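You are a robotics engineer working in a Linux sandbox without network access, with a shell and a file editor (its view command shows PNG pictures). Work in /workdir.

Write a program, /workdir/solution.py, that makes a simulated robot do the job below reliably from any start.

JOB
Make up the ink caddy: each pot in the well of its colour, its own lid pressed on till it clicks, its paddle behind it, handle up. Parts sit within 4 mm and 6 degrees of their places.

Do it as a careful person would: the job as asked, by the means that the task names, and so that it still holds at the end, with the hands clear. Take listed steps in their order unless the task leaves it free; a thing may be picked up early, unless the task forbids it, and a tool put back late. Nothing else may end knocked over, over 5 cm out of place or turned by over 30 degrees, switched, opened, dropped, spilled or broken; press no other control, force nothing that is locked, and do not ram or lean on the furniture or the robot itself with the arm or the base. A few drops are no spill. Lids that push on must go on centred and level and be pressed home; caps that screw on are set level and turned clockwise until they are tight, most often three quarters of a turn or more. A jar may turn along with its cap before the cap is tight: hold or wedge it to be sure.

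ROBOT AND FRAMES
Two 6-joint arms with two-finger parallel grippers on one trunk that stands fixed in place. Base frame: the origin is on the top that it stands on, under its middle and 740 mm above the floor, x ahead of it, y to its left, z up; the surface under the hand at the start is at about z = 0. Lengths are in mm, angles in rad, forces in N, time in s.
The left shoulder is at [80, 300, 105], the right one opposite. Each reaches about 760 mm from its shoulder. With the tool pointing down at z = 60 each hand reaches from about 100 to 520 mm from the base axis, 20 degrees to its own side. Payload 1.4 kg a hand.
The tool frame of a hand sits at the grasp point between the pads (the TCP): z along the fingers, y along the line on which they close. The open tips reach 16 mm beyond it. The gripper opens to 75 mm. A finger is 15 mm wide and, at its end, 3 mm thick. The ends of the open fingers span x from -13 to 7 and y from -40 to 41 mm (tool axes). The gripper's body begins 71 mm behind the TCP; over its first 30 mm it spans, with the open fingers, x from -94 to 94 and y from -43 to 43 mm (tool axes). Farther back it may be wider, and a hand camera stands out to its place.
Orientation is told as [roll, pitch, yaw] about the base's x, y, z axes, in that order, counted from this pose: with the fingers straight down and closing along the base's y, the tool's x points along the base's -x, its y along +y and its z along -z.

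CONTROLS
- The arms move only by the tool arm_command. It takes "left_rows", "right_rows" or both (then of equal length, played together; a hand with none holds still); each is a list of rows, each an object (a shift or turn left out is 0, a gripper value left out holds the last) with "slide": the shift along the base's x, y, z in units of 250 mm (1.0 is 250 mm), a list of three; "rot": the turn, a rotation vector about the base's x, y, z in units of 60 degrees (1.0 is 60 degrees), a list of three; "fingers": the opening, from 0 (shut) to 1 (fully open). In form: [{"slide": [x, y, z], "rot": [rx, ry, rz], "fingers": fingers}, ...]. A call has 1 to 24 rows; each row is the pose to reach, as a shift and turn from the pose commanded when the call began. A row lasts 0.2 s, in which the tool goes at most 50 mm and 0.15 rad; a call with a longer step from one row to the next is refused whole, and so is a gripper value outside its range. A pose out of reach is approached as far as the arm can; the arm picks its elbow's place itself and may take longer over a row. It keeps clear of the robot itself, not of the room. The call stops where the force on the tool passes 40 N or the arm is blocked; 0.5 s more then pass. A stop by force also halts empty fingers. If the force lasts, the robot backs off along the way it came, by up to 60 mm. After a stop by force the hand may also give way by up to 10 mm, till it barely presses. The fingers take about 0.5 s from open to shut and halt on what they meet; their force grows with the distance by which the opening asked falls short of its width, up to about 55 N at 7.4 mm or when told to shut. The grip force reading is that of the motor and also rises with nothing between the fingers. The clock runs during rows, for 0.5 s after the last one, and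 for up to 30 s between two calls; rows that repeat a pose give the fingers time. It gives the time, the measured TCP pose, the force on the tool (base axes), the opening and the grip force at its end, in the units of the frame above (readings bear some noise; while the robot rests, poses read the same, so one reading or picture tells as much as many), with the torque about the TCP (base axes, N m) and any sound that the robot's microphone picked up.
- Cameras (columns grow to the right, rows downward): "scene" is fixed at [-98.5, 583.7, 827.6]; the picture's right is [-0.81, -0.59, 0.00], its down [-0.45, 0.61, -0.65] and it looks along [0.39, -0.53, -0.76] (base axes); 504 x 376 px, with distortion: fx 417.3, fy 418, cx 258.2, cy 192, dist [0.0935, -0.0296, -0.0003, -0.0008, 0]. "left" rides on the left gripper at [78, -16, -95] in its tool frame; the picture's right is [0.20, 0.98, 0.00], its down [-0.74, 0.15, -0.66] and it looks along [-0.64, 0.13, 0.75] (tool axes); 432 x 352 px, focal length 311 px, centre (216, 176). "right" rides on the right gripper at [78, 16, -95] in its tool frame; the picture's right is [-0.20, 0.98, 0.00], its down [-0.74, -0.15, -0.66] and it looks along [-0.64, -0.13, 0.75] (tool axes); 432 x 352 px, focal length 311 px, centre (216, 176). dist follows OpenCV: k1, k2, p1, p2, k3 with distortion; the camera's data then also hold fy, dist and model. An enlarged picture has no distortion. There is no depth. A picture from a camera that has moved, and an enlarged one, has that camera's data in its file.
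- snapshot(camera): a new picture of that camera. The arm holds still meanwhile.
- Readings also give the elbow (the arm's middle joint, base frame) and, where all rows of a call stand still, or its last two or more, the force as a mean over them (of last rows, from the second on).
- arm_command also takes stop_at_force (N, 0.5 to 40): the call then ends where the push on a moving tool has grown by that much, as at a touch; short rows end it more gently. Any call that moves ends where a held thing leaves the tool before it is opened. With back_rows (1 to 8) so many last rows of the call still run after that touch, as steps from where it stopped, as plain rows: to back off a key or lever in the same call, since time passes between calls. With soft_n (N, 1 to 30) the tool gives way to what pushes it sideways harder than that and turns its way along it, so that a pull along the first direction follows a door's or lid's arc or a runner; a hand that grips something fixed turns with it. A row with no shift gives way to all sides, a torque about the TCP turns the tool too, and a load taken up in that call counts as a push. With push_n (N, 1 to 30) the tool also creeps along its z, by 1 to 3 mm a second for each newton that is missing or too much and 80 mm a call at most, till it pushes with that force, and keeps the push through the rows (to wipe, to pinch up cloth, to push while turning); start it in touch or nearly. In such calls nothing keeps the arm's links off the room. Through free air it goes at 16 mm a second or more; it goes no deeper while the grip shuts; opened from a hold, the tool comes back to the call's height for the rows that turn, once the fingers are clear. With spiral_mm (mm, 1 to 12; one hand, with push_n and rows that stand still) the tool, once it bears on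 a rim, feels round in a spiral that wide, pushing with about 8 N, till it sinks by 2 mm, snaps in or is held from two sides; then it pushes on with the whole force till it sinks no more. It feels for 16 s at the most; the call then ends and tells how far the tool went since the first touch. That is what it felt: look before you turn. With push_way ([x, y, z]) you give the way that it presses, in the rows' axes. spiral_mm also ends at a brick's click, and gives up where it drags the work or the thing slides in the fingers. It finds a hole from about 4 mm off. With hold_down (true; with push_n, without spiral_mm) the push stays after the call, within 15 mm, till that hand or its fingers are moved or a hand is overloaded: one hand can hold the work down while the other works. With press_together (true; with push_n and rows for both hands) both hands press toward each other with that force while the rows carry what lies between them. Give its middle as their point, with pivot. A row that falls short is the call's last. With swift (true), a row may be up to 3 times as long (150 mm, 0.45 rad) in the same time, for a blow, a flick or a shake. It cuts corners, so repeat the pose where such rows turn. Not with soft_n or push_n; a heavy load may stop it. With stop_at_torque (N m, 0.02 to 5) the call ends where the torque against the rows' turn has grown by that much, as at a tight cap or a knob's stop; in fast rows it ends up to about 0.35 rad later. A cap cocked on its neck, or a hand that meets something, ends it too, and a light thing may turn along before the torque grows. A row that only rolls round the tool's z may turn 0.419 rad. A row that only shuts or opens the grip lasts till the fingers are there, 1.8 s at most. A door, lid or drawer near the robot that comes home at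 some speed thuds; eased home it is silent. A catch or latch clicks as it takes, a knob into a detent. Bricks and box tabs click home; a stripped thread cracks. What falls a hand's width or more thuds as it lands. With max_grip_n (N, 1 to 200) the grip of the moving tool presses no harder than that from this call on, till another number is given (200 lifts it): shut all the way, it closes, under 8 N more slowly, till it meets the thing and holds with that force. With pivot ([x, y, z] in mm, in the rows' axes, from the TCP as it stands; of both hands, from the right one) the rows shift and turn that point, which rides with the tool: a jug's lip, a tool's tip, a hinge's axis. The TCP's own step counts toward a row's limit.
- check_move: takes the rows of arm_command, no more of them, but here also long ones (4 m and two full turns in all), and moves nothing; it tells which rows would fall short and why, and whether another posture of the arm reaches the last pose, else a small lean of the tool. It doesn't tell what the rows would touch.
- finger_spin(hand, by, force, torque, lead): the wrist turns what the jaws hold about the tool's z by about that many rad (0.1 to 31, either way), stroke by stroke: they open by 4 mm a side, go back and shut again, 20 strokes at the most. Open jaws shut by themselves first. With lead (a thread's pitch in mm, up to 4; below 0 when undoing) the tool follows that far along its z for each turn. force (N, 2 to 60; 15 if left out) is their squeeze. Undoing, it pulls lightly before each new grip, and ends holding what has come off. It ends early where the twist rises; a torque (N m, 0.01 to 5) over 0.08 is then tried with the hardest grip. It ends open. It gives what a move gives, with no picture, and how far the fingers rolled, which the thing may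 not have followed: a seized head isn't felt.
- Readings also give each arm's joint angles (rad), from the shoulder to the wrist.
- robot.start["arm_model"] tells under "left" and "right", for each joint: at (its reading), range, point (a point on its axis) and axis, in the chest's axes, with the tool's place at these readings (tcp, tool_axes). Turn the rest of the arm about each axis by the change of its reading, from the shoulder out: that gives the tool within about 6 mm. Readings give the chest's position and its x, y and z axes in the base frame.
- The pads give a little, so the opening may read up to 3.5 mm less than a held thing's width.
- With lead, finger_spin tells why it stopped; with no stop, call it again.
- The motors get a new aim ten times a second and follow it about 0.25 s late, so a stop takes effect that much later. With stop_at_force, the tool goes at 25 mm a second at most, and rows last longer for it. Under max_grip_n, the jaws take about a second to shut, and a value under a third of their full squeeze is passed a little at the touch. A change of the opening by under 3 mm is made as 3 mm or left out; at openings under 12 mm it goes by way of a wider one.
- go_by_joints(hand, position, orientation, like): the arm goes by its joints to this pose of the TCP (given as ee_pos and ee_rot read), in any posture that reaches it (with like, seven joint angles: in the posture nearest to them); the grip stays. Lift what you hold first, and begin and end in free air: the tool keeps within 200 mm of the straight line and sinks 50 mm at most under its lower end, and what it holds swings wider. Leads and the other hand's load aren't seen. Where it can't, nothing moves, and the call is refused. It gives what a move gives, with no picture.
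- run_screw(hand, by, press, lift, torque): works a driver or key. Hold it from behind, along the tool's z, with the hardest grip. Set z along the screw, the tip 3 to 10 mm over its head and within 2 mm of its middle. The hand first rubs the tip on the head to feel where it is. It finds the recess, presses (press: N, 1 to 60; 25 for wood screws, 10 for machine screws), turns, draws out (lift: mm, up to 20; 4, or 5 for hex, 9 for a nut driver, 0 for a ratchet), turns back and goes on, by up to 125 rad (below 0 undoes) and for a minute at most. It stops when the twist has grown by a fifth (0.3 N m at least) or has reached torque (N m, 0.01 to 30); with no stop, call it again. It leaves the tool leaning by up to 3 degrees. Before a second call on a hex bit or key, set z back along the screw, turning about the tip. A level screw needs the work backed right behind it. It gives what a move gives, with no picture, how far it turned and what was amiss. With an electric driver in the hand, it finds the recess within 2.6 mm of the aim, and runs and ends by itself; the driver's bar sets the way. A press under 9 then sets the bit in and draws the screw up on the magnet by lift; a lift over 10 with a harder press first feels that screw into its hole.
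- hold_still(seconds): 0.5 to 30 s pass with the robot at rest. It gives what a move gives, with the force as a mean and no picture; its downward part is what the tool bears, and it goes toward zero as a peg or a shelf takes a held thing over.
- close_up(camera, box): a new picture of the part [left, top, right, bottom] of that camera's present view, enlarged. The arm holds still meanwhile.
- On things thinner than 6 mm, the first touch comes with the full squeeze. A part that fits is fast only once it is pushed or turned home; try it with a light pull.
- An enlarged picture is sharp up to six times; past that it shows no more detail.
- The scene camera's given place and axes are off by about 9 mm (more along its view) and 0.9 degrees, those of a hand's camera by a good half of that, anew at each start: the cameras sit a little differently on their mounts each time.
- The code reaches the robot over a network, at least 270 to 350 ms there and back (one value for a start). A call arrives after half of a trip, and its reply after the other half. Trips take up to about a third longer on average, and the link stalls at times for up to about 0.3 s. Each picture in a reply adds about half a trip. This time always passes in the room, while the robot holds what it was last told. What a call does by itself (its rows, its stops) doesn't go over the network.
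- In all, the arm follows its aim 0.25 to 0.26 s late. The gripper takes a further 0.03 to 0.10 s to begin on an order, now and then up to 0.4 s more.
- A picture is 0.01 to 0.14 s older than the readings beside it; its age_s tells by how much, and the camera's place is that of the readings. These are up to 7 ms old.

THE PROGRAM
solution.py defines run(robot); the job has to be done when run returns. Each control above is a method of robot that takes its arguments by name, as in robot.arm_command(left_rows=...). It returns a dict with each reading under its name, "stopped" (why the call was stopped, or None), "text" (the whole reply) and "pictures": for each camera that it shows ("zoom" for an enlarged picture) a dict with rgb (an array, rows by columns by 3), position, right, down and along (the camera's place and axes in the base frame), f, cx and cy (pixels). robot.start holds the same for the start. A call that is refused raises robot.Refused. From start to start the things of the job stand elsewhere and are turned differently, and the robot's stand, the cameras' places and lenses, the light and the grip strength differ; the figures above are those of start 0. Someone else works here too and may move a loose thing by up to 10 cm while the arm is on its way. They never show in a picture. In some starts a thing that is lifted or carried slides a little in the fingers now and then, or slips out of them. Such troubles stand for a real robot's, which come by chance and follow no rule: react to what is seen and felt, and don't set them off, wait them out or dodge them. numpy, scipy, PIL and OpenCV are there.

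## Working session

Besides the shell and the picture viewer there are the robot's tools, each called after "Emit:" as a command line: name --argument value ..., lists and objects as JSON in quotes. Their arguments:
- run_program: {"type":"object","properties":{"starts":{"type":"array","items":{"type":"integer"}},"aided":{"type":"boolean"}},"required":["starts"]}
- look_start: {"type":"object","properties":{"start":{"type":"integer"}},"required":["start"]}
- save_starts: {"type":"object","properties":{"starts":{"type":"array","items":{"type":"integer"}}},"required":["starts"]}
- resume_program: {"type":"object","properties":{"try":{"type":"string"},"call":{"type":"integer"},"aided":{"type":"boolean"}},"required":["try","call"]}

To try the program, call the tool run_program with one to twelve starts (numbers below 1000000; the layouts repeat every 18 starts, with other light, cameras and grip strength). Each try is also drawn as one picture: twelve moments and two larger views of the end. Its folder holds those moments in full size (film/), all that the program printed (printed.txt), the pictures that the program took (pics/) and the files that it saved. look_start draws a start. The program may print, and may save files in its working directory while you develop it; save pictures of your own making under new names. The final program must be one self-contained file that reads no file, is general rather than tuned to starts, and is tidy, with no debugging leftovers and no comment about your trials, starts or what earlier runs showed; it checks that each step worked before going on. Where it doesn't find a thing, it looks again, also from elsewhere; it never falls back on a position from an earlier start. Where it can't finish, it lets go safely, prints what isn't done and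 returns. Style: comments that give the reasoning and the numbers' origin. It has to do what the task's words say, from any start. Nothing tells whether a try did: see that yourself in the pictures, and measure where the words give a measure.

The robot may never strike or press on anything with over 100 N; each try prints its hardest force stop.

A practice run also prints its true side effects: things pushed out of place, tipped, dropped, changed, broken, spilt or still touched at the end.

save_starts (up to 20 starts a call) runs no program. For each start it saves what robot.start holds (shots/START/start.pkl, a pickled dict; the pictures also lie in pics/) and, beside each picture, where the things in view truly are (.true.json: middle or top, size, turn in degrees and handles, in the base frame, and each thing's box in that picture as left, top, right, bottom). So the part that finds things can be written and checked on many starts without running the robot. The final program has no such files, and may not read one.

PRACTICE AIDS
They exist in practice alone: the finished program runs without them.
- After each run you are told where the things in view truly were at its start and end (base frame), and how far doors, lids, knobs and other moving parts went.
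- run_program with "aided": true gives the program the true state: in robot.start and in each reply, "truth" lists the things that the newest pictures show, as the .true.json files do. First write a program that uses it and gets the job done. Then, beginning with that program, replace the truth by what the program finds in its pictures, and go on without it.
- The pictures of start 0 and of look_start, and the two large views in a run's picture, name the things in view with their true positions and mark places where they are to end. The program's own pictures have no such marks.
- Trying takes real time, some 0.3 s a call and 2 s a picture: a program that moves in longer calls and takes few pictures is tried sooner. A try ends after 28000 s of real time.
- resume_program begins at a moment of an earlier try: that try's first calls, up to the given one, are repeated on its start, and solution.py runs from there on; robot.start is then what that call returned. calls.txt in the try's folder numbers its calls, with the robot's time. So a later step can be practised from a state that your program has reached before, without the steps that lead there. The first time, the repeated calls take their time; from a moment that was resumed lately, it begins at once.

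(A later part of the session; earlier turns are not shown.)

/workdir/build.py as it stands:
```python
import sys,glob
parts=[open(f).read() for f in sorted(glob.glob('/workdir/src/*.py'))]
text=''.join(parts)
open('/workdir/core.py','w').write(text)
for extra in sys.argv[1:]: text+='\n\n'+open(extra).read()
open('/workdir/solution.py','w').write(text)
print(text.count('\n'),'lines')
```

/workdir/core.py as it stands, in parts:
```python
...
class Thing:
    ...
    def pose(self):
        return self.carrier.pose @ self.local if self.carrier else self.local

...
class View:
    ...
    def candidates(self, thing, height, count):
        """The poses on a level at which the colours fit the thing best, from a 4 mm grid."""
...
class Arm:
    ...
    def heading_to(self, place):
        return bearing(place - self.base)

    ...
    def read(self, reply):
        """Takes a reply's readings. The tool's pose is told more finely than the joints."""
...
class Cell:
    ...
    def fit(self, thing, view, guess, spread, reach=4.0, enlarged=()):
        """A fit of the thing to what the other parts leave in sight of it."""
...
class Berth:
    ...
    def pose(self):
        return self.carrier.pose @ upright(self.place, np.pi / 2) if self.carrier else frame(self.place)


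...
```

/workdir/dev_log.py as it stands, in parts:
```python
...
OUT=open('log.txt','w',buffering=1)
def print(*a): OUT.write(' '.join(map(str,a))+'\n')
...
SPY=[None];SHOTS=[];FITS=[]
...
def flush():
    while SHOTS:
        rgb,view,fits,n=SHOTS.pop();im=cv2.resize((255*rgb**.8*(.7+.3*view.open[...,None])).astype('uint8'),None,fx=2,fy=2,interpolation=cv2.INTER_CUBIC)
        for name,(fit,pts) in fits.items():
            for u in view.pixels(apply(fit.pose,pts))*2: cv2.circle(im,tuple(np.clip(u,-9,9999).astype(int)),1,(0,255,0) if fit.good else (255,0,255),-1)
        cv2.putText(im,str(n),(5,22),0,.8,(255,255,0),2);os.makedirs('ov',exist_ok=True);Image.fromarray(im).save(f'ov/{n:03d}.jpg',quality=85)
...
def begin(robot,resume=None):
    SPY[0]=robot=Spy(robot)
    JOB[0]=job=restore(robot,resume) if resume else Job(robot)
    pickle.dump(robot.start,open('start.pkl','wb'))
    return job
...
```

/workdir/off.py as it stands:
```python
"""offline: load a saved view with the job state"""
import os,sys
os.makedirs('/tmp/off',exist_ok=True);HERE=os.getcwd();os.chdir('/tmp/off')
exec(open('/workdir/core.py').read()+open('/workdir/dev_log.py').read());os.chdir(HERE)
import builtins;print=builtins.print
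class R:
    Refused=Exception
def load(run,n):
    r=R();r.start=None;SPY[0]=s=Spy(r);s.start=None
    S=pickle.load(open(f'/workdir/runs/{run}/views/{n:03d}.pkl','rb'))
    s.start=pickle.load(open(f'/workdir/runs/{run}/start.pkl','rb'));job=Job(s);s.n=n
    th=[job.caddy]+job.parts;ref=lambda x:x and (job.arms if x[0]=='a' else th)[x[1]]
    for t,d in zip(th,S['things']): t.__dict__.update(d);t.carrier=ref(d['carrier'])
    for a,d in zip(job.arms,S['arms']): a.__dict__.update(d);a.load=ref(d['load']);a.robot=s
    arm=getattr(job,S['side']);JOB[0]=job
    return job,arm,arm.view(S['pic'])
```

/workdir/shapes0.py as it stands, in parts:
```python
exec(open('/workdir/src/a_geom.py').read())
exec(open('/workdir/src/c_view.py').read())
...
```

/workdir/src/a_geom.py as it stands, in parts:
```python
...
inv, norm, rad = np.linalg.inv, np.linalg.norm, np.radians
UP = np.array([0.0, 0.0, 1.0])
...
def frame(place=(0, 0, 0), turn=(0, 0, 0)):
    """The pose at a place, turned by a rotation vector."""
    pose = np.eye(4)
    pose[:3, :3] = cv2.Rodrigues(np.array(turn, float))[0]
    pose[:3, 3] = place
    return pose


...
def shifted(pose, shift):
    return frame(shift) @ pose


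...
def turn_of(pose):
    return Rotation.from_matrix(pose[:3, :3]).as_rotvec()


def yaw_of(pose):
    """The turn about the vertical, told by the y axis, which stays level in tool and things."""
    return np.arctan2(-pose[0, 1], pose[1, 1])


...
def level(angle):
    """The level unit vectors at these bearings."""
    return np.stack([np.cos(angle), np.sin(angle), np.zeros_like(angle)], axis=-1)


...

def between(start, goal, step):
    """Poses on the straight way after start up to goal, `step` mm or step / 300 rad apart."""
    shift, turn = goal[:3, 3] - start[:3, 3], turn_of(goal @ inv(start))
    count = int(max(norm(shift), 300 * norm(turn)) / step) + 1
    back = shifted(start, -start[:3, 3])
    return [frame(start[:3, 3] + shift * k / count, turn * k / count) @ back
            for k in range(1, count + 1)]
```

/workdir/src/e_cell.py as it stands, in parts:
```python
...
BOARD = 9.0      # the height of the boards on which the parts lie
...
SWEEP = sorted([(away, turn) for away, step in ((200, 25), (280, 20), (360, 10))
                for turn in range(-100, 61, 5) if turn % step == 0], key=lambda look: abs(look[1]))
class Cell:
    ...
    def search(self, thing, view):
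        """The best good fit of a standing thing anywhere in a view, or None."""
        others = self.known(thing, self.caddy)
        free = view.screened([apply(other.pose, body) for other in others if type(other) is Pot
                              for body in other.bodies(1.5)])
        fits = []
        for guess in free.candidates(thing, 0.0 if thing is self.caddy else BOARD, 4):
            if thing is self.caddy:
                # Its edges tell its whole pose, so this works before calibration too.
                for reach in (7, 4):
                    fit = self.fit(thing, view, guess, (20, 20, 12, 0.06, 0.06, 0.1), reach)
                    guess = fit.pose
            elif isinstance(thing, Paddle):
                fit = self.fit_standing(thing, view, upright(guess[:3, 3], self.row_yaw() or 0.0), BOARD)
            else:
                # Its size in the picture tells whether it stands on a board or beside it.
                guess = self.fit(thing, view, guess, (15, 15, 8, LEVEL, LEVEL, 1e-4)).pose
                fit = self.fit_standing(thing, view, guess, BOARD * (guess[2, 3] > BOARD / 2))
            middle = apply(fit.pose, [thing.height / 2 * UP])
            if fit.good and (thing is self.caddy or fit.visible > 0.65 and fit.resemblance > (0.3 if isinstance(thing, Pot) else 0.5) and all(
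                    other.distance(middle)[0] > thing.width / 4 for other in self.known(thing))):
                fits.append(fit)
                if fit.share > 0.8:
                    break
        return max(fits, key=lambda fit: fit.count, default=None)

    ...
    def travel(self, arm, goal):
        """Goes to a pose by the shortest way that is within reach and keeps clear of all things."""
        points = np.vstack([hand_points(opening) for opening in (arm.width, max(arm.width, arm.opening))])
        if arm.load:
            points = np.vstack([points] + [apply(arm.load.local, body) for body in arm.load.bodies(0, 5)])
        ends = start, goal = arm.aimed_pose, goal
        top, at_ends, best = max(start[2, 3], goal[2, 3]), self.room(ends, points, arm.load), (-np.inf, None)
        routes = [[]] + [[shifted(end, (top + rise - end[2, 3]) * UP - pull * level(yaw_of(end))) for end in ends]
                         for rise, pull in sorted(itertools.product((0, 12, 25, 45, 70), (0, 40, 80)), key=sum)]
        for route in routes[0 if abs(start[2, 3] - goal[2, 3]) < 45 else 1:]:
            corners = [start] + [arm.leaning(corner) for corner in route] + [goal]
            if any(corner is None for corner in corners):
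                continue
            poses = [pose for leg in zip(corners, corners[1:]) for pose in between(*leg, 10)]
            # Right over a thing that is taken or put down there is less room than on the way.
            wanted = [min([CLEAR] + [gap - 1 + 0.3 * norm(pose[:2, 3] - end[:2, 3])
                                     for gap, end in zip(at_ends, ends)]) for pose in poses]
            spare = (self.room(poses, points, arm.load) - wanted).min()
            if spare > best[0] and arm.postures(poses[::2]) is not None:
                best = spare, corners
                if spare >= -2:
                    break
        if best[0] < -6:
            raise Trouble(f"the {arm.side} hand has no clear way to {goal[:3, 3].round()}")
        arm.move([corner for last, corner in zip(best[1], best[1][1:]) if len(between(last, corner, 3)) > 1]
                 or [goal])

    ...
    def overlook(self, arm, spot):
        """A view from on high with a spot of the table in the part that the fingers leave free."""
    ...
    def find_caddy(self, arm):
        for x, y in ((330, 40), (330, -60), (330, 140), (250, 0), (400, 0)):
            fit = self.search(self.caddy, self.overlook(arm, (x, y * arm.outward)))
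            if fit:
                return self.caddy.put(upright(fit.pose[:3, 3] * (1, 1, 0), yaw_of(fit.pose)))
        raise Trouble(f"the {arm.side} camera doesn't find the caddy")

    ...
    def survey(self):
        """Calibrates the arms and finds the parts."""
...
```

```bash
cd /workdir && cat > t7.py <<'E'
from off import *
import glob,time
def first_views():
    for run in sorted(glob.glob('runs/02[23]_*')):
        run=run[5:];done=set()
        for f in sorted(glob.glob(f'runs/{run}/views/*.pkl')):
            S=pickle.load(open(f,'rb'));a=S['arms'][S['side']=='right']
            if not a['offsets'].any(): yield run,int(f[-7:-4])
def go(a):
    job,arm,view=load(*a);out=[]
    for t in job.parts: t.local=None
    for heights,reaches in (((0,),(7,4)),((0,-20,20),(7,4)),((0,-20,20),(12,7,4))):
        best=None;t0=time.process_time();k=0
        for h in heights:
            for g in view.candidates(job.caddy,float(h),3):
                k+=1
                for reach in reaches:
                    f=job.fit(job.caddy,view,g,(20,20,12,.06,.06,.1),reach);g=f.pose
                if f.good and (best is None or f.count>best.count): best=f
                if best and best.share>.8: break
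            if best and best.share>.8: break
        out.append(f"{best.count:3d} {best.share:.2f} {k} z{best.pose[2,3]:4.0f} {time.process_time()-t0:.1f}s" if best else f'      -  {k}    {time.process_time()-t0:.1f}s')
    return a,arm.side[0],out
from multiprocessing import Pool
res=Pool(8).map(go,list(first_views()))
print(len(res),[sum('-  ' not in o[k] for _,_,o in res) for k in range(3)])
for a,s,o in res:
    if any('-  ' in x for x in o): print(a,s,*o,sep=' | ')
E
nproc; OMP_NUM_THREADS=1 python3 t7.py
```

```text
2
93 [67, 71, 74]
('022_start12', 13) | l |       -  0    0.7s |       -  0    1.9s |       -  0    1.9s
('022_start12', 15) | l |       -  3    1.2s |       -  9    3.3s |       -  9    3.7s
('022_start12', 17) | l |       -  0    1.5s |       -  0    4.0s |       -  0    3.9s
('022_start2', 15) | l |       -  3    1.4s |       -  8    4.1s |       -  8    4.3s
('022_start2', 17) | l |       -  1    1.6s |       -  3    3.9s | 368 0.92 2 z  -1 2.9s
('023_start11', 5) | l |       -  0    1.0s |       -  0    2.8s |       -  0    2.8s
('023_start11', 7) | l |       -  0    1.1s |       -  0    3.3s |       -  0    3.4s
('023_start11', 9) | l |       -  3    1.1s | 464 0.93 4 z -21 1.9s | 468 0.94 1 z -21 0.9s
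('023_start11', 11) | l |       -  0    1.2s |       -  0    3.6s |       -  0    3.5s
('023_start11', 13) | l |       -  0    0.7s |       -  0    2.2s |       -  0    2.1s
('023_start14', 15) | l |       -  0    0.7s |       -  0    2.1s |       -  0    2.1s
('023_start14', 17) | l |       -  0    1.1s |       -  1    3.3s |       -  1    3.2s
('023_start16', 15) | l |       -  0    0.8s |       -  0    2.4s |       -  0    2.4s
('023_start16', 17) | l |       -  0    1.4s |       -  3    4.1s | 355 0.91 1 z   5 2.8s
('023_start2', 15) | l |       -  3    1.3s |       -  9    3.7s |       -  9    3.9s
('023_start2', 17) | l |       -  1    1.4s |       -  3    3.6s | 361 0.91 2 z  -1 2.6s
('023_start23', 15) | l |       -  3    1.0s |       -  9    2.9s |       -  9    3.2s
('023_start23', 17) | l |       -  0    1.3s | 360 0.87 1 z -11 2.8s | 362 0.88 1 z -11 2.6s
('023_start6', 15) | l |       -  0    1.1s |       -  0    3.1s |       -  0    3.1s
('023_start8', 11) | l |       -  3    1.1s | 421 0.87 4 z -16 1.9s | 418 0.86 1 z -16 0.9s
('023_start8', 15) | l |       -  3    1.1s |       -  9    3.2s |       -  9    3.5s
('023_start8', 17) | l |       -  0    1.4s | 356 0.86 2 z -12 3.2s | 363 0.87 1 z -12 2.9s
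('023_start9', 13) | l |       -  0    0.7s |       -  0    2.1s |       -  0    2.0s
('023_start9', 15) | l |       -  0    0.9s |       -  3    3.0s |       -  3    2.9s
('023_start9', 17) | l |       -  0    1.2s |       -  0    3.4s |       -  0    3.7s
('023_start9', 19) | l |       -  3    0.9s |       -  9    2.3s |       -  9    3.0s
```

```bash
cd /workdir && python3 - <<'E'
import re
p='src/e_cell.py';s=open(p).read()
old=s[s.index("        routes = [[]] + [[shifted"):s.index("            corners = [start] + [arm.leaning")]
new='''        routes = [[]] if abs(start[2, 3] - goal[2, 3]) < 45 else []
        for rise, pull in sorted(itertools.product((0, 12, 25, 45, 70), (0, 40, 80)), key=sum):
            first, last = (shifted(end, (top + rise - end[2, 3]) * UP - pull * level(yaw_of(end))) for end in ends)
            # A straight way may pass too near to the arm's own foot.
            middle = partway(first, last, 0.5)
            bulge = 180 - norm((middle[:3, 3] - arm.base)[:2])
            routes += [[first, last], [first, shifted(middle, bulge * level(arm.heading_to(middle[:3, 3]))), last]][:1 + (bulge > 0)]
        for route in routes:
'''
s=s.replace(old,new)
s=s.replace('''        for guess in free.candidates(thing, 0.0 if thing is self.caddy else BOARD, 4):
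            if thing is self.caddy:
                # Its edges tell its whole pose, so this works before calibration too.
                for reach in (7, 4):''','''        heights = (0.0, -20.0, 20.0) if thing is self.caddy else [BOARD]
        for guess in (guess for height in heights for guess in free.candidates(thing, height, 4)):
            if thing is self.caddy:
                # Its edges tell its whole pose, so this works before calibration too.
                for reach in (12, 7, 4):''')
s=s.replace("for x, y in ((330, 40), (330, -60), (330, 140), (250, 0), (400, 0)):","for x, y in ((330, 90), (330, 0), (330, 180), (330, -90), (250, 50), (400, 50)):")
open(p,'w').write(s)
p='src/a_geom.py';s=open(p).read()
old=s[s.index("def between("):]
new='''def partway(start, goal, share):
    shift, turn = goal[:3, 3] - start[:3, 3], turn_of(goal @ inv(start))
    return frame(start[:3, 3] + share * shift, share * turn) @ shifted(start, -start[:3, 3])


def between(start, goal, step):
    """Poses on the straight way after start up to goal, `step` mm or step / 300 rad apart."""
    length = max(norm(goal[:3, 3] - start[:3, 3]), 300 * norm(turn_of(goal @ inv(start))))
    count = int(length / step) + 1
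    return [partway(start, goal, k / count) for k in range(1, count + 1)]
'''
s=s.replace(old,new);open(p,'w').write(s)
E
cat > dev5.py <<'E'
def run(robot):
    job=begin(robot)
    try:
        def hunt(things,arm):
            for away,turn in sorted(SWEEP):
                if abs(turn)<=30 or away==200 and abs(turn)<=50:
                    try: job.overlook(arm,(arm.base+away*level(rad(turn)*arm.outward))[:2])
                    except Trouble as t: print(away,turn,t)
            print('swept',SPY[0].n)
        job.hunt=hunt
        job.survey()
    except Exception: traceback.print_exc(file=OUT)
    flush()
E
python3 build.py dev_log.py dev5.py; cat mock2.py | head -60; python3 - <<'E'
import json,glob,numpy as np
rows={}
for s in range(18):
    seen={}
    for f in glob.glob(f'/workdir/shots/{s}/pics/*.true.json'):
        for t in json.load(open(f)) if isinstance(json.load(open(f)),list) else json.load(open(f)).get('things',[]): seen[t['name']]=t
    for n,t in seen.items():
        k=n.split()[-1];c=np.array(t.get('centre') or t.get('middle') or [0,0,0]);b=np.array([80,300*np.sign(c[1])]);d=c[:2]-b
        rows.setdefault(k,[]).append((np.hypot(*d),np.degrees(np.arctan2(d[1],d[0]))*np.sign(c[1])))
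for k,v in rows.items(): v=np.array(v);print(k,len(v),np.percentile(v,[0,5,50,95,100],axis=0).round().T.tolist())
E
```

```text
1313 lines
from mock import *
import sys,time
for n in (map(int,sys.argv[1:]) if sys.argv[1:] else range(18)):
    r=Mock(n);c=Job(r);r.attach(c);T=truth(n);t0=time.time()
    for a in c.arms: a.move([a.leaning(shifted(a.pose,30*UP))])
    for t in [c.caddy]+c.parts:
        P=tpose(t,T)
        if P is None: continue
        t.put(P);t.floor=P[2,3]
        if isinstance(t,Paddle): t.sunk=31
    c.sight_berth=c.locate=lambda *a:True;c.refresh=lambda *a:None;c.sight_load=lambda *a:None
    for a in c.arms:
        a.view=lambda *k:None
        def grip(o,a=a,g=a.grip): g(o);a.width=max(a.width,cur.width)
        a.grip=grip
    out=[];route=c.route
    def rt(t,b):
        x=route(t,b);out[-1]+=f" {x[0].side[0]}{np.degrees(x[1]):.0f}";return x
    c.route=rt
    for group,arm in ((c.pots,c.left),(c.lids,c.right),(c.paddles,c.right)):
        for cur in sorted(group,key=lambda t:-norm(c.berth(c.pots[COLOURS.index(t.colour)]).pose[:3,3]-arm.base)):
            if cur.local is None or isinstance(cur,Lid) and c.berth(cur).carrier.carrier is None: continue
            out.append(cur.colour[:3])
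            try: c.bring(cur)
            except Trouble as e:
                out[-1]+=f' !!{e}'
                for a in c.arms: a.load=None
                cur.put(c.berth(cur).pose,c.berth(cur).carrier)
        out.append('\n')
    print(n,c.caddy.pose[:2,3],r.calls,r.rows,round(time.time()-t0),'\n',','.join(out))
caddy 18 [[321.0, 334.0, 383.0, 420.0, 422.0], [-51.0, -51.0, -45.0, -37.0, -36.0]]
pot 89 [[163.0, 174.0, 290.0, 353.0, 380.0], [-19.0, -15.0, 10.0, 31.0, 49.0]]
paddle 89 [[269.0, 286.0, 327.0, 354.0, 370.0], [-27.0, -13.0, 6.0, 26.0, 34.0]]
lid 88 [[119.0, 153.0, 232.0, 275.0, 306.0], [-34.0, -16.0, 10.0, 36.0, 50.0]]
board 3 [[207.0, 208.0, 211.0, 213.0, 213.0], [-4.0, -3.0, -1.0, 18.0, 20.0]]
leaflet 1 [[518.0, 518.0, 518.0, 518.0, 518.0], [-29.0, -29.0, -29.0, -29.0, -29.0]]
```

Emit:
run_program --starts '[1,3,5,7,8,11,13,14,16,20,22,28]' --aided true

```text
start 1: the program ran to its end; ended at 206 s after 118 calls; force stops 0; side effects: none; picture: runs/024_start1/film.png
truly, at the start (base frame, mm): ink caddy middle [308.0, -19.0, 25.0], turned -90.0 degrees; blue ink pot middle [383.0, 342.0, 35.0], turned -73.0 degrees; blue ink paddle middle [412.0, -366.0, 59.0], turned -90.0 degrees; yellow ink pot middle [234.0, 358.0, 35.0], turned 33.0 degrees; yellow ink paddle middle [412.0, -228.0, 59.0], turned -90.0 degrees; red ink pot middle [336.0, 408.0, 35.0], turned -46.0 degrees; red ink paddle middle [412.0, -320.0, 59.0], turned -90.0 degrees; white ink pot middle [391.0, 266.0, 35.0], turned -73.0 degrees; white ink paddle middle [415.0, -412.0, 59.0], turned -90.0 degrees; black ink pot middle [281.0, 264.0, 35.0], turned -73.0 degrees; black ink paddle middle [412.0, -273.0, 59.0], turned -90.0 degrees; blue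 pot lid middle [331.0, -398.0, 16.0], turned -90.0 degrees; yellow pot lid middle [331.0, -242.0, 16.0], turned -90.0 degrees; red pot lid middle [251.0, -280.0, 16.0], turned -90.0 degrees; white pot lid middle [331.0, -320.0, 16.0], turned -90.0 degrees; black pot lid middle [242.0, -379.0, 16.0], turned -23.0 degrees
truly, at the end (base frame, mm): ink caddy middle [368.0, 12.0, 25.0], turned -89.0 degrees; blue ink pot middle [383.0, 342.0, 35.0], turned -73.0 degrees; blue ink paddle middle [412.0, -366.0, 59.0], turned -90.0 degrees; yellow ink pot middle [234.0, 358.0, 35.0], turned 33.0 degrees; yellow ink paddle middle [412.0, -228.0, 59.0], turned -90.0 degrees; red ink pot middle [336.0, 408.0, 35.0], turned -46.0 degrees; red ink paddle middle [412.0, -320.0, 59.0], turned -90.0 degrees; white ink paddle middle [415.0, -412.0, 59.0], turned -90.0 degrees; black ink pot middle [281.0, 264.0, 35.0], turned -73.0 degrees; black ink paddle middle [412.0, -273.0, 59.0], turned -90.0 degrees; blue pot lid middle [331.0, -398.0, 16.0], turned -90.0 degrees; yellow pot lid middle [331.0, -242.0, 16.0], turned -90.0 degrees; red pot lid middle [251.0, -280.0, 16.0], turned -90.0 degrees; white pot lid middle [331.0, -320.0, 16.0], turned -90.0 degrees; black pot lid middle [242.0, -379.0, 16.0], turned -23.0 degrees; lid board middle [326.0, -320.0, 19.0], turned -90.0 degrees

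start 3: the program ran to its end; ended at 158 s after 98 calls; force stops 0; side effects: none; picture: runs/024_start3/film.png
truly, at the start (base frame, mm): ink caddy middle [369.0, 6.0, 25.0], turned -92.0 degrees; blue ink pot middle [405.0, 357.0, 35.0], turned -90.0 degrees; blue ink paddle middle [392.0, -366.0, 59.0], turned -95.0 degrees; yellow ink pot middle [285.0, 403.0, 35.0], turned -90.0 degrees; yellow ink paddle middle [405.0, -229.0, 59.0], turned -95.0 degrees; red ink pot middle [391.0, 432.0, 35.0], turned -90.0 degrees; red ink paddle middle [396.0, -320.0, 59.0], turned -95.0 degrees; white ink pot middle [389.0, 282.0, 35.0], turned -90.0 degrees; white ink paddle middle [391.0, -412.0, 59.0], turned -95.0 degrees; black ink pot middle [285.0, 313.0, 35.0], turned -90.0 degrees; black ink paddle middle [401.0, -274.0, 59.0], turned -95.0 degrees; blue pot lid middle [308.0, -390.0, 16.0], turned -95.0 degrees; yellow pot lid middle [323.0, -235.0, 16.0], turned -95.0 degrees; red pot lid middle [239.0, -266.0, 16.0], turned -95.0 degrees; white pot lid middle [315.0, -313.0, 16.0], turned -95.0 degrees; black pot lid middle [232.0, -345.0, 16.0], turned -95.0 degrees
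truly, at the end (base frame, mm): ink caddy middle [369.0, 6.0, 25.0], turned -92.0 degrees; blue ink pot middle [405.0, 357.0, 35.0], turned -90.0 degrees; blue ink paddle middle [392.0, -366.0, 59.0], turned -95.0 degrees; yellow ink pot middle [285.0, 403.0, 35.0], turned -90.0 degrees; yellow ink paddle middle [405.0, -229.0, 59.0], turned -95.0 degrees; red ink pot middle [391.0, 432.0, 35.0], turned -90.0 degrees; red ink paddle middle [395.0, -321.0, 59.0], turned -95.0 degrees; white ink pot middle [389.0, 282.0, 35.0], turned -90.0 degrees; white ink paddle middle [391.0, -412.0, 59.0], turned -95.0 degrees; black ink pot middle [285.0, 313.0, 35.0], turned -90.0 degrees; black ink paddle middle [401.0, -274.0, 59.0], turned -95.0 degrees; blue pot lid middle [308.0, -390.0, 16.0], turned -95.0 degrees; yellow pot lid middle [323.0, -235.0, 16.0], turned -95.0 degrees; red pot lid middle [239.0, -266.0, 16.0], turned -95.0 degrees; white pot lid middle [315.0, -313.0, 16.0], turned -95.0 degrees; black pot lid middle [232.0, -345.0, 16.0], turned -95.0 degrees

start 5: the program ran to its end; ended at 196 s after 114 calls; force stops 0; side effects: none; picture: runs/024_start5/film.png
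truly, at the start (base frame, mm): ink caddy middle [349.0, 4.0, 25.0], turned -87.0 degrees; blue ink pot middle [395.0, 319.0, 35.0], turned -93.0 degrees; blue ink paddle middle [402.0, -378.0, 59.0], turned -92.0 degrees; yellow ink pot middle [278.0, 371.0, 35.0], turned -93.0 degrees; yellow ink paddle middle [408.0, -240.0, 59.0], turned -92.0 degrees; red ink pot middle [384.0, 395.0, 35.0], turned -93.0 degrees; red ink paddle middle [404.0, -332.0, 59.0], turned -92.0 degrees; white ink pot middle [360.0, 225.0, 35.0], turned 160.0 degrees; white ink paddle middle [401.0, -424.0, 59.0], turned -92.0 degrees; black ink pot middle [289.0, 278.0, 35.0], turned 172.0 degrees; black ink paddle middle [406.0, -286.0, 59.0], turned -92.0 degrees; blue pot lid middle [320.0, -406.0, 16.0], turned -92.0 degrees; yellow pot lid middle [326.0, -250.0, 16.0], turned -92.0 degrees; red pot lid middle [245.0, -285.0, 16.0], turned -92.0 degrees; white pot lid middle [323.0, -328.0, 16.0], turned -92.0 degrees; black pot lid middle [241.0, -365.0, 16.0], turned -92.0 degrees
truly, at the end (base frame, mm): ink caddy middle [293.0, -17.0, 25.0], turned -85.0 degrees; blue ink pot middle [395.0, 319.0, 35.0], turned -93.0 degrees; blue ink paddle middle [402.0, -378.0, 59.0], turned -92.0 degrees; yellow ink pot middle [278.0, 371.0, 35.0], turned -93.0 degrees; yellow ink paddle middle [408.0, -240.0, 59.0], turned -92.0 degrees; red ink pot middle [384.0, 395.0, 35.0], turned -93.0 degrees; red ink paddle middle [404.0, -332.0, 59.0], turned -92.0 degrees; white ink pot middle [360.0, 225.0, 35.0], turned 160.0 degrees; white ink paddle middle [401.0, -424.0, 59.0], turned -92.0 degrees; black ink pot middle [289.0, 278.0, 35.0], turned 172.0 degrees; black ink paddle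 middle [406.0, -286.0, 59.0], turned -92.0 degrees; blue pot lid middle [320.0, -406.0, 16.0], turned -92.0 degrees; yellow pot lid middle [326.0, -250.0, 16.0], turned -92.0 degrees; red pot lid middle [245.0, -285.0, 16.0], turned -92.0 degrees; white pot lid middle [323.0, -328.0, 16.0], turned -92.0 degrees; black pot lid middle [241.0, -365.0, 16.0], turned -92.0 degrees

start 7: the program ran to its end; ended at 163 s after 98 calls; force stops 0; side effects: none; picture: runs/024_start7/film.png
truly, at the start (base frame, mm): ink caddy middle [366.0, -37.0, 25.0], turned -95.0 degrees; blue ink pot middle [403.0, 308.0, 35.0], turned -104.0 degrees; blue ink paddle middle [385.0, -435.0, 59.0], turned -91.0 degrees; yellow ink pot middle [298.0, 381.0, 35.0], turned -104.0 degrees; yellow ink paddle middle [387.0, -297.0, 59.0], turned -91.0 degrees; red ink pot middle [407.0, 384.0, 35.0], turned -104.0 degrees; red ink paddle middle [385.0, -389.0, 59.0], turned -91.0 degrees; white ink pot middle [370.0, 239.0, 35.0], turned -104.0 degrees; white ink paddle middle [384.0, -481.0, 59.0], turned -91.0 degrees; black ink pot middle [268.0, 309.0, 35.0], turned -85.0 degrees; black ink paddle middle [386.0, -343.0, 59.0], turned -91.0 degrees; blue pot lid middle [303.0, -466.0, 16.0], turned -91.0 degrees; yellow pot lid middle [305.0, -310.0, 16.0], turned -91.0 degrees; red pot lid middle [225.0, -347.0, 16.0], turned -91.0 degrees; white pot lid middle [304.0, -388.0, 16.0], turned -91.0 degrees; black pot lid middle [223.0, -427.0, 16.0], turned -91.0 degrees
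truly, at the end (base frame, mm): ink caddy middle [366.0, -37.0, 25.0], turned -95.0 degrees; blue ink pot middle [403.0, 308.0, 35.0], turned -104.0 degrees; blue ink paddle middle [385.0, -435.0, 59.0], turned -91.0 degrees; yellow ink pot middle [298.0, 381.0, 35.0], turned -104.0 degrees; yellow ink paddle middle [387.0, -297.0, 59.0], turned -91.0 degrees; red ink pot middle [407.0, 384.0, 35.0], turned -104.0 degrees; red ink paddle middle [385.0, -389.0, 59.0], turned -91.0 degrees; white ink pot middle [370.0, 239.0, 35.0], turned -104.0 degrees; white ink paddle middle [384.0, -481.0, 59.0], turned -91.0 degrees; black ink pot middle [268.0, 309.0, 35.0], turned -85.0 degrees; black ink paddle middle [386.0, -343.0, 59.0], turned -91.0 degrees; blue pot lid middle [303.0, -466.0, 16.0], turned -91.0 degrees; yellow pot lid middle [305.0, -310.0, 16.0], turned -91.0 degrees; white pot lid middle [304.0, -388.0, 16.0], turned -91.0 degrees; lid board middle [299.0, -388.0, 19.0], turned -91.0 degrees; pot board middle [331.0, 326.0, 5.0], turned -104.0 degrees

start 8: the program ran to its end; ended at 152 s after 96 calls; force stops 0; side effects: none; picture: runs/024_start8/film.png
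truly, at the start (base frame, mm): ink caddy middle [328.0, 3.0, 25.0], turned -85.0 degrees; blue ink pot middle [384.0, 331.0, 35.0], turned -171.0 degrees; blue ink paddle middle [382.0, -402.0, 59.0], turned -91.0 degrees; yellow ink pot middle [282.0, 359.0, 35.0], turned -88.0 degrees; yellow ink paddle middle [384.0, -264.0, 59.0], turned -91.0 degrees; red ink pot middle [386.0, 393.0, 35.0], turned -88.0 degrees; red ink paddle middle [383.0, -356.0, 59.0], turned -91.0 degrees; white ink pot middle [391.0, 243.0, 35.0], turned -88.0 degrees; white ink paddle middle [381.0, -448.0, 59.0], turned -91.0 degrees; black ink pot middle [285.0, 269.0, 35.0], turned -88.0 degrees; black ink paddle middle [384.0, -310.0, 59.0], turned -91.0 degrees; blue pot lid middle [300.0, -433.0, 16.0], turned -91.0 degrees; yellow pot lid middle [304.0, -277.0, 16.0], turned -91.0 degrees; red pot lid middle [209.0, -316.0, 16.0], turned -118.0 degrees; white pot lid middle [302.0, -355.0, 16.0], turned -91.0 degrees; black pot lid middle [221.0, -393.0, 16.0], turned -91.0 degrees
truly, at the end (base frame, mm): ink caddy middle [328.0, 3.0, 25.0], turned -85.0 degrees; blue ink pot middle [384.0, 331.0, 35.0], turned -171.0 degrees; blue ink paddle middle [382.0, -402.0, 59.0], turned -91.0 degrees; yellow ink paddle middle [384.0, -264.0, 59.0], turned -91.0 degrees; red ink pot middle [386.0, 393.0, 35.0], turned -88.0 degrees; red ink paddle middle [383.0, -356.0, 59.0], turned -91.0 degrees; white ink paddle middle [381.0, -448.0, 59.0], turned -91.0 degrees; black ink pot middle [285.0, 269.0, 35.0], turned -88.0 degrees; black ink paddle middle [384.0, -310.0, 59.0], turned -91.0 degrees; blue pot lid middle [300.0, -433.0, 16.0], turned -91.0 degrees; yellow pot lid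 middle [304.0, -277.0, 16.0], turned -91.0 degrees; red pot lid middle [209.0, -316.0, 16.0], turned -118.0 degrees; white pot lid middle [302.0, -355.0, 16.0], turned -91.0 degrees; black pot lid middle [221.0, -393.0, 16.0], turned -91.0 degrees; lid board middle [297.0, -355.0, 19.0], turned -91.0 degrees; pot board middle [329.0, 316.0, 5.0], turned -88.0 degrees

start 11: the program ran to its end; ended at 155 s after 98 calls; force stops 0; side effects: none; picture: runs/024_start11/film.png
truly, at the start (base frame, mm): ink caddy middle [335.0, 105.0, 25.0], turned -88.0 degrees; blue ink pot middle [404.0, 454.0, 35.0], turned -81.0 degrees; blue ink paddle middle [394.0, -289.0, 59.0], turned -91.0 degrees; yellow ink pot middle [279.0, 479.0, 35.0], turned -81.0 degrees; yellow ink paddle middle [395.0, -151.0, 59.0], turned -91.0 degrees; red ink pot middle [389.0, 522.0, 35.0], turned -7.0 degrees; red ink paddle middle [394.0, -243.0, 59.0], turned -91.0 degrees; white ink pot middle [402.0, 378.0, 35.0], turned -81.0 degrees; white ink paddle middle [393.0, -335.0, 59.0], turned -91.0 degrees; black ink pot middle [293.0, 390.0, 35.0], turned -81.0 degrees; black ink paddle middle [395.0, -197.0, 59.0], turned -91.0 degrees; blue pot lid middle [312.0, -320.0, 16.0], turned -91.0 degrees; yellow pot lid middle [314.0, -164.0, 16.0], turned -91.0 degrees; red pot lid middle [233.0, -201.0, 16.0], turned -91.0 degrees; white pot lid middle [313.0, -242.0, 16.0], turned -91.0 degrees; black pot lid middle [232.0, -281.0, 16.0], turned -91.0 degrees
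truly, at the end (base frame, mm): ink caddy middle [335.0, 105.0, 25.0], turned -88.0 degrees; blue ink pot middle [404.0, 454.0, 35.0], turned -81.0 degrees; blue ink paddle middle [394.0, -289.0, 59.0], turned -91.0 degrees; yellow ink pot middle [279.0, 479.0, 35.0], turned -81.0 degrees; yellow ink paddle middle [395.0, -151.0, 59.0], turned -91.0 degrees; red ink pot middle [389.0, 522.0, 35.0], turned -7.0 degrees; red ink paddle middle [394.0, -243.0, 59.0], turned -91.0 degrees; white ink pot middle [402.0, 378.0, 35.0], turned -81.0 degrees; white ink paddle middle [393.0, -335.0, 59.0], turned -91.0 degrees; black ink pot middle [293.0, 390.0, 35.0], turned -81.0 degrees; black ink paddle middle [395.0, -197.0, 59.0], turned -91.0 degrees; blue pot lid middle [312.0, -320.0, 16.0], turned -91.0 degrees; yellow pot lid middle [314.0, -164.0, 16.0], turned -91.0 degrees; red pot lid middle [233.0, -201.0, 16.0], turned -91.0 degrees; white pot lid middle [313.0, -242.0, 16.0], turned -91.0 degrees; black pot lid middle [232.0, -281.0, 16.0], turned -91.0 degrees

start 13: the program ran to its end; ended at 161 s after 98 calls; force stops 0; side effects: none; picture: runs/024_start13/film.png
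truly, at the start (base frame, mm): ink caddy middle [387.0, 11.0, 25.0], turned -96.0 degrees; blue ink pot middle [411.0, 370.0, 35.0], turned -94.0 degrees; blue ink paddle middle [392.0, -397.0, 59.0], turned -90.0 degrees; yellow ink pot middle [295.0, 423.0, 35.0], turned -94.0 degrees; yellow ink paddle middle [391.0, -259.0, 59.0], turned -90.0 degrees; red ink pot middle [402.0, 446.0, 35.0], turned -94.0 degrees; red ink paddle middle [392.0, -351.0, 59.0], turned -90.0 degrees; white ink pot middle [391.0, 296.0, 35.0], turned -94.0 degrees; white ink paddle middle [392.0, -443.0, 59.0], turned -90.0 degrees; black ink pot middle [288.0, 334.0, 35.0], turned -94.0 degrees; black ink paddle middle [391.0, -305.0, 59.0], turned -90.0 degrees; blue pot lid middle [310.0, -429.0, 16.0], turned -90.0 degrees; yellow pot lid middle [310.0, -273.0, 16.0], turned -90.0 degrees; red pot lid middle [230.0, -312.0, 16.0], turned -90.0 degrees; white pot lid middle [310.0, -351.0, 16.0], turned -90.0 degrees; black pot lid middle [230.0, -391.0, 16.0], turned -90.0 degrees
truly, at the end (base frame, mm): ink caddy middle [387.0, 11.0, 25.0], turned -96.0 degrees; blue ink pot middle [411.0, 370.0, 35.0], turned -94.0 degrees; blue ink paddle middle [392.0, -397.0, 59.0], turned -90.0 degrees; yellow ink pot middle [295.0, 423.0, 35.0], turned -94.0 degrees; yellow ink paddle middle [391.0, -259.0, 59.0], turned -90.0 degrees; red ink pot middle [402.0, 446.0, 35.0], turned -94.0 degrees; red ink paddle middle [392.0, -351.0, 59.0], turned -90.0 degrees; white ink paddle middle [392.0, -443.0, 59.0], turned -90.0 degrees; black ink pot middle [288.0, 334.0, 35.0], turned -94.0 degrees; black ink paddle middle [391.0, -306.0, 59.0], turned -90.0 degrees; blue pot lid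 middle [310.0, -429.0, 16.0], turned -90.0 degrees; yellow pot lid middle [310.0, -273.0, 16.0], turned -90.0 degrees; red pot lid middle [230.0, -312.0, 16.0], turned -90.0 degrees; white pot lid middle [310.0, -351.0, 16.0], turned -90.0 degrees; black pot lid middle [230.0, -391.0, 16.0], turned -90.0 degrees; lid board middle [305.0, -351.0, 19.0], turned -90.0 degrees

start 14: the program ran to its end; ended at 113 s after 62 calls; force stops 0; side effects: none; picture: runs/024_start14/film.png
truly, at the start (base frame, mm): ink caddy middle [352.0, 102.0, 25.0], turned -95.0 degrees; blue ink pot middle [374.0, 481.0, 35.0], turned -75.0 degrees; blue ink paddle middle [407.0, -271.0, 59.0], turned -90.0 degrees; yellow ink pot middle [247.0, 493.0, 35.0], turned -75.0 degrees; yellow ink paddle middle [410.0, -133.0, 59.0], turned -90.0 degrees; red ink pot middle [354.0, 542.0, 35.0], turned 13.0 degrees; red ink paddle middle [411.0, -225.0, 59.0], turned -90.0 degrees; white ink pot middle [401.0, 404.0, 35.0], turned -68.0 degrees; white ink paddle middle [408.0, -318.0, 59.0], turned -90.0 degrees; black ink pot middle [271.0, 406.0, 35.0], turned -75.0 degrees; black ink paddle middle [410.0, -179.0, 59.0], turned -90.0 degrees; blue pot lid middle [327.0, -304.0, 16.0], turned -90.0 degrees; yellow pot lid middle [325.0, -147.0, 16.0], turned -90.0 degrees; red pot lid middle [246.0, -186.0, 16.0], turned -90.0 degrees; white pot lid middle [326.0, -226.0, 16.0], turned -90.0 degrees; black pot lid middle [246.0, -266.0, 16.0], turned -90.0 degrees
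truly, at the end (base frame, mm): ink caddy middle [352.0, 102.0, 25.0], turned -95.0 degrees; blue ink pot middle [374.0, 481.0, 35.0], turned -75.0 degrees; blue ink paddle middle [407.0, -271.0, 59.0], turned -90.0 degrees; yellow ink pot middle [247.0, 493.0, 35.0], turned -75.0 degrees; yellow ink paddle middle [410.0, -133.0, 59.0], turned -90.0 degrees; red ink pot middle [354.0, 542.0, 35.0], turned 13.0 degrees; red ink paddle middle [411.0, -225.0, 59.0], turned -90.0 degrees; white ink pot middle [401.0, 404.0, 35.0], turned -68.0 degrees; white ink paddle middle [408.0, -318.0, 59.0], turned -90.0 degrees; black ink pot middle [271.0, 406.0, 35.0], turned -75.0 degrees; black ink paddle middle [410.0, -179.0, 59.0], turned -90.0 degrees; blue pot lid middle [327.0, -304.0, 16.0], turned -90.0 degrees; yellow pot lid middle [325.0, -147.0, 16.0], turned -90.0 degrees; red pot lid middle [246.0, -186.0, 16.0], turned -90.0 degrees; white pot lid middle [326.0, -226.0, 16.0], turned -90.0 degrees; black pot lid middle [246.0, -266.0, 16.0], turned -90.0 degrees

start 16: the program ran to its end; ended at 154 s after 98 calls; force stops 0; side effects: none; picture: runs/024_start16/film.png
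truly, at the start (base frame, mm): ink caddy middle [375.0, -10.0, 25.0], turned -95.0 degrees; blue ink pot middle [430.0, 364.0, 35.0], turned 34.0 degrees; blue ink paddle middle [401.0, -363.0, 59.0], turned -86.0 degrees; yellow ink pot middle [292.0, 404.0, 35.0], turned -91.0 degrees; yellow ink paddle middle [391.0, -226.0, 59.0], turned -86.0 degrees; red ink pot middle [397.0, 453.0, 35.0], turned -10.0 degrees; red ink paddle middle [398.0, -318.0, 59.0], turned -86.0 degrees; white ink pot middle [396.0, 283.0, 35.0], turned -91.0 degrees; white ink paddle middle [408.0, -409.0, 59.0], turned -86.0 degrees; black ink pot middle [279.0, 317.0, 35.0], turned -159.0 degrees; black ink paddle middle [394.0, -271.0, 59.0], turned -86.0 degrees; blue pot lid middle [322.0, -401.0, 16.0], turned -86.0 degrees; yellow pot lid middle [311.0, -246.0, 16.0], turned -86.0 degrees; red pot lid middle [236.0, -270.0, 16.0], turned -56.0 degrees; white pot lid middle [317.0, -324.0, 16.0], turned -86.0 degrees; black pot lid middle [240.0, -370.0, 16.0], turned -86.0 degrees
truly, at the end (base frame, mm): ink caddy middle [375.0, -10.0, 25.0], turned -95.0 degrees; blue ink pot middle [430.0, 364.0, 35.0], turned 34.0 degrees; blue ink paddle middle [401.0, -363.0, 59.0], turned -86.0 degrees; yellow ink pot middle [292.0, 404.0, 35.0], turned -91.0 degrees; yellow ink paddle middle [391.0, -226.0, 59.0], turned -86.0 degrees; red ink pot middle [397.0, 453.0, 35.0], turned -10.0 degrees; red ink paddle middle [398.0, -318.0, 59.0], turned -86.0 degrees; white ink pot middle [396.0, 283.0, 35.0], turned -91.0 degrees; white ink paddle middle [408.0, -409.0, 59.0], turned -86.0 degrees; black ink pot middle [279.0, 317.0, 35.0], turned -159.0 degrees; black ink paddle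 middle [394.0, -271.0, 59.0], turned -86.0 degrees; blue pot lid middle [322.0, -401.0, 16.0], turned -86.0 degrees; yellow pot lid middle [311.0, -246.0, 16.0], turned -86.0 degrees; red pot lid middle [236.0, -270.0, 16.0], turned -56.0 degrees; white pot lid middle [317.0, -324.0, 16.0], turned -86.0 degrees; black pot lid middle [240.0, -370.0, 16.0], turned -86.0 degrees

start 20: the program ran to its end; ended at 151 s after 96 calls; force stops 0; side effects: none; picture: runs/024_start20/film.png
truly, at the start (base frame, mm): ink caddy middle [309.0, -51.0, 25.0], turned -99.0 degrees; blue ink pot middle [366.0, 298.0, 35.0], turned -89.0 degrees; blue ink paddle middle [361.0, -416.0, 59.0], turned -90.0 degrees; yellow ink pot middle [245.0, 342.0, 35.0], turned -89.0 degrees; yellow ink paddle middle [361.0, -278.0, 59.0], turned -90.0 degrees; red ink pot middle [358.0, 385.0, 35.0], turned 88.0 degrees; red ink paddle middle [361.0, -370.0, 59.0], turned -90.0 degrees; white ink pot middle [352.0, 223.0, 35.0], turned -89.0 degrees; white ink paddle middle [361.0, -462.0, 59.0], turned -90.0 degrees; black ink pot middle [247.0, 252.0, 35.0], turned -89.0 degrees; black ink paddle middle [361.0, -324.0, 59.0], turned -90.0 degrees; blue pot lid middle [280.0, -448.0, 16.0], turned -90.0 degrees; yellow pot lid middle [280.0, -292.0, 16.0], turned -90.0 degrees; red pot lid middle [200.0, -330.0, 16.0], turned -90.0 degrees; white pot lid middle [280.0, -370.0, 16.0], turned -90.0 degrees; black pot lid middle [200.0, -410.0, 16.0], turned -90.0 degrees
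truly, at the end (base frame, mm): ink caddy middle [309.0, -51.0, 25.0], turned -99.0 degrees; blue ink pot middle [366.0, 298.0, 35.0], turned -89.0 degrees; blue ink paddle middle [361.0, -416.0, 59.0], turned -90.0 degrees; yellow ink pot middle [245.0, 342.0, 35.0], turned -89.0 degrees; yellow ink paddle middle [361.0, -278.0, 59.0], turned -90.0 degrees; red ink pot middle [358.0, 385.0, 35.0], turned 88.0 degrees; red ink paddle middle [361.0, -370.0, 59.0], turned -90.0 degrees; white ink pot middle [352.0, 223.0, 35.0], turned -89.0 degrees; white ink paddle middle [361.0, -462.0, 59.0], turned -90.0 degrees; black ink pot middle [247.0, 252.0, 35.0], turned -89.0 degrees; black ink paddle middle [361.0, -324.0, 59.0], turned -90.0 degrees; blue pot lid middle [280.0, -448.0, 16.0], turned -90.0 degrees; yellow pot lid middle [280.0, -292.0, 16.0], turned -90.0 degrees; red pot lid middle [200.0, -330.0, 16.0], turned -90.0 degrees; white pot lid middle [280.0, -370.0, 16.0], turned -90.0 degrees; black pot lid middle [200.0, -410.0, 16.0], turned -90.0 degrees

start 22: the program ran to its end; ended at 150 s after 96 calls; force stops 0; side effects: none; picture: runs/024_start22/film.png
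truly, at the start (base frame, mm): ink caddy middle [372.0, -2.0, 25.0], turned 85.0 degrees; blue ink pot middle [379.0, 324.0, 35.0], turned -114.0 degrees; blue ink paddle middle [396.0, -379.0, 59.0], turned -94.0 degrees; yellow ink pot middle [287.0, 413.0, 35.0], turned -114.0 degrees; yellow ink paddle middle [405.0, -241.0, 59.0], turned -94.0 degrees; red ink pot middle [395.0, 398.0, 35.0], turned -114.0 degrees; red ink paddle middle [398.0, -333.0, 59.0], turned -94.0 degrees; white ink pot middle [334.0, 261.0, 35.0], turned -114.0 degrees; white ink paddle middle [393.0, -424.0, 59.0], turned -94.0 degrees; black ink pot middle [251.0, 331.0, 35.0], turned -114.0 degrees; black ink paddle middle [402.0, -287.0, 59.0], turned -94.0 degrees; blue pot lid middle [313.0, -405.0, 16.0], turned -94.0 degrees; yellow pot lid middle [323.0, -250.0, 16.0], turned -94.0 degrees; red pot lid middle [238.0, -294.0, 16.0], turned -97.0 degrees; white pot lid middle [318.0, -327.0, 16.0], turned -94.0 degrees; black pot lid middle [232.0, -374.0, 16.0], turned 134.0 degrees
truly, at the end (base frame, mm): ink caddy middle [372.0, -2.0, 25.0], turned 85.0 degrees; blue ink pot middle [379.0, 324.0, 35.0], turned -114.0 degrees; blue ink paddle middle [396.0, -379.0, 59.0], turned -94.0 degrees; yellow ink pot middle [287.0, 413.0, 35.0], turned -114.0 degrees; red ink pot middle [395.0, 398.0, 35.0], turned -114.0 degrees; red ink paddle middle [398.0, -333.0, 59.0], turned -94.0 degrees; white ink pot middle [334.0, 261.0, 35.0], turned -114.0 degrees; white ink paddle middle [393.0, -424.0, 59.0], turned -94.0 degrees; black ink pot middle [251.0, 331.0, 35.0], turned -114.0 degrees; black ink paddle middle [402.0, -287.0, 59.0], turned -94.0 degrees; blue pot lid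 middle [313.0, -405.0, 16.0], turned -94.0 degrees; yellow pot lid middle [323.0, -250.0, 16.0], turned -94.0 degrees; red pot lid middle [238.0, -294.0, 16.0], turned -97.0 degrees; white pot lid middle [318.0, -327.0, 16.0], turned -94.0 degrees; black pot lid middle [232.0, -374.0, 16.0], turned 134.0 degrees; lid board middle [313.0, -327.0, 19.0], turned -94.0 degrees

start 28: the program ran to its end; ended at 145 s after 96 calls; force stops 0; side effects: none; picture: runs/024_start28/film.png
truly, at the start (base frame, mm): ink caddy middle [344.0, -41.0, 25.0], turned -97.0 degrees; blue ink pot middle [409.0, 295.0, 35.0], turned -99.0 degrees; blue ink paddle middle [396.0, -420.0, 59.0], turned -82.0 degrees; yellow ink pot middle [298.0, 359.0, 35.0], turned -99.0 degrees; yellow ink paddle middle [376.0, -283.0, 59.0], turned -82.0 degrees; red ink pot middle [392.0, 377.0, 35.0], turned -81.0 degrees; red ink paddle middle [389.0, -374.0, 59.0], turned -82.0 degrees; white ink pot middle [382.0, 224.0, 35.0], turned -99.0 degrees; white ink paddle middle [402.0, -465.0, 59.0], turned -82.0 degrees; black ink pot middle [283.0, 270.0, 35.0], turned -99.0 degrees; black ink paddle middle [383.0, -329.0, 59.0], turned -82.0 degrees; blue pot lid middle [333.0, -469.0, 16.0], turned -117.0 degrees; yellow pot lid middle [310.0, -290.0, 16.0], turned -117.0 degrees; red pot lid middle [228.0, -347.0, 16.0], turned 27.0 degrees; white pot lid middle [309.0, -386.0, 16.0], turned -82.0 degrees; black pot lid middle [235.0, -437.0, 16.0], turned -82.0 degrees
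truly, at the end (base frame, mm): ink caddy middle [344.0, -41.0, 25.0], turned -97.0 degrees; blue ink pot middle [409.0, 295.0, 35.0], turned -99.0 degrees; blue ink paddle middle [396.0, -420.0, 59.0], turned -82.0 degrees; yellow ink pot middle [298.0, 359.0, 35.0], turned -99.0 degrees; red ink pot middle [392.0, 377.0, 35.0], turned -81.0 degrees; red ink paddle middle [389.0, -374.0, 59.0], turned -82.0 degrees; white ink pot middle [382.0, 224.0, 35.0], turned -99.0 degrees; white ink paddle middle [402.0, -465.0, 59.0], turned -82.0 degrees; black ink pot middle [283.0, 270.0, 35.0], turned -99.0 degrees; black ink paddle middle [383.0, -329.0, 59.0], turned -82.0 degrees; blue pot lid middle [333.0, -469.0, 16.0], turned -117.0 degrees; yellow pot lid middle [310.0, -290.0, 16.0], turned -117.0 degrees; red pot lid middle [228.0, -347.0, 16.0], turned 27.0 degrees; white pot lid middle [309.0, -386.0, 16.0], turned -82.0 degrees; black pot lid middle [235.0, -437.0, 16.0], turned -82.0 degrees; lid board middle [304.0, -386.0, 19.0], turned -82.0 degrees
```

```bash
cd /workdir && for d in runs/024_*; do echo $d $(grep -c . $d/log.txt) $(grep -v '^calib\|^swept' $d/log.txt | tail -1 | cut -c1-110); done; cat runs/024_start14/log.txt | cut -c1-200 | head -20; python3 - <<'E'
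import pickle
S=pickle.load(open('/workdir/runs/024_start3/views/029.pkl','rb'));print(S['truth'][:2])
E
```

```text
runs/024_start1 4
runs/024_start11 4
runs/024_start13 4
runs/024_start14 17 <run_path>.Trouble: the right camera doesn't find the caddy
runs/024_start16 4
runs/024_start20 4
runs/024_start22 4
runs/024_start28 4
runs/024_start3 4
runs/024_start5 4
runs/024_start7 4
runs/024_start8 4
calib left [0.6 0.7 0.4 0.5 0.5 0.5 1.2] [ 0.  -0.5 -0.5 -1.4  0.7  3. ] [ 78.3 -19.5 -93.7] z 1.3 [358.7 102.8   0. ] tilt [0. 0.] yaw -94.9 # 19
swept 49
Traceback (most recent call last):
  File "solution.py", line 1311, in run
    job.survey()
    ~~~~~~~~~~^^
  File "solution.py", line 1001, in survey
    self.calibrate(self.right)
    ~~~~~~~~~~~~~~^^^^^^^^^^^^
  File "solution.py", line 1249, in new
    out=old(self,*a,**k);after(self,out,*a);return out
  File "solution.py", line 968, in calibrate
    self.find_caddy(arm)
    ~~~~~~~~~~~~~~~^^^^^
  File "solution.py", line 963, in find_caddy
    raise Trouble(f"the {arm.side} camera doesn't find the caddy")
<run_path>.Trouble: the right camera doesn't find the caddy
[{'name': 'ink caddy', 'centre': [369.0, 6.0, 25.0], 'size': [330.0, 126.0, 50.0], 'yaw': -92.0, 'tilt': 0, 'foot_top_z': [0.0, 50.0]}, {'name': 'blue ink pot', 'centre': [405.0, 357.0, 35.0], 'size': [45.0, 45.0, 52.0], 'yaw': -90.0, 'tilt': 0, 'foot_top_z': [9.0, 61.0]}]
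```

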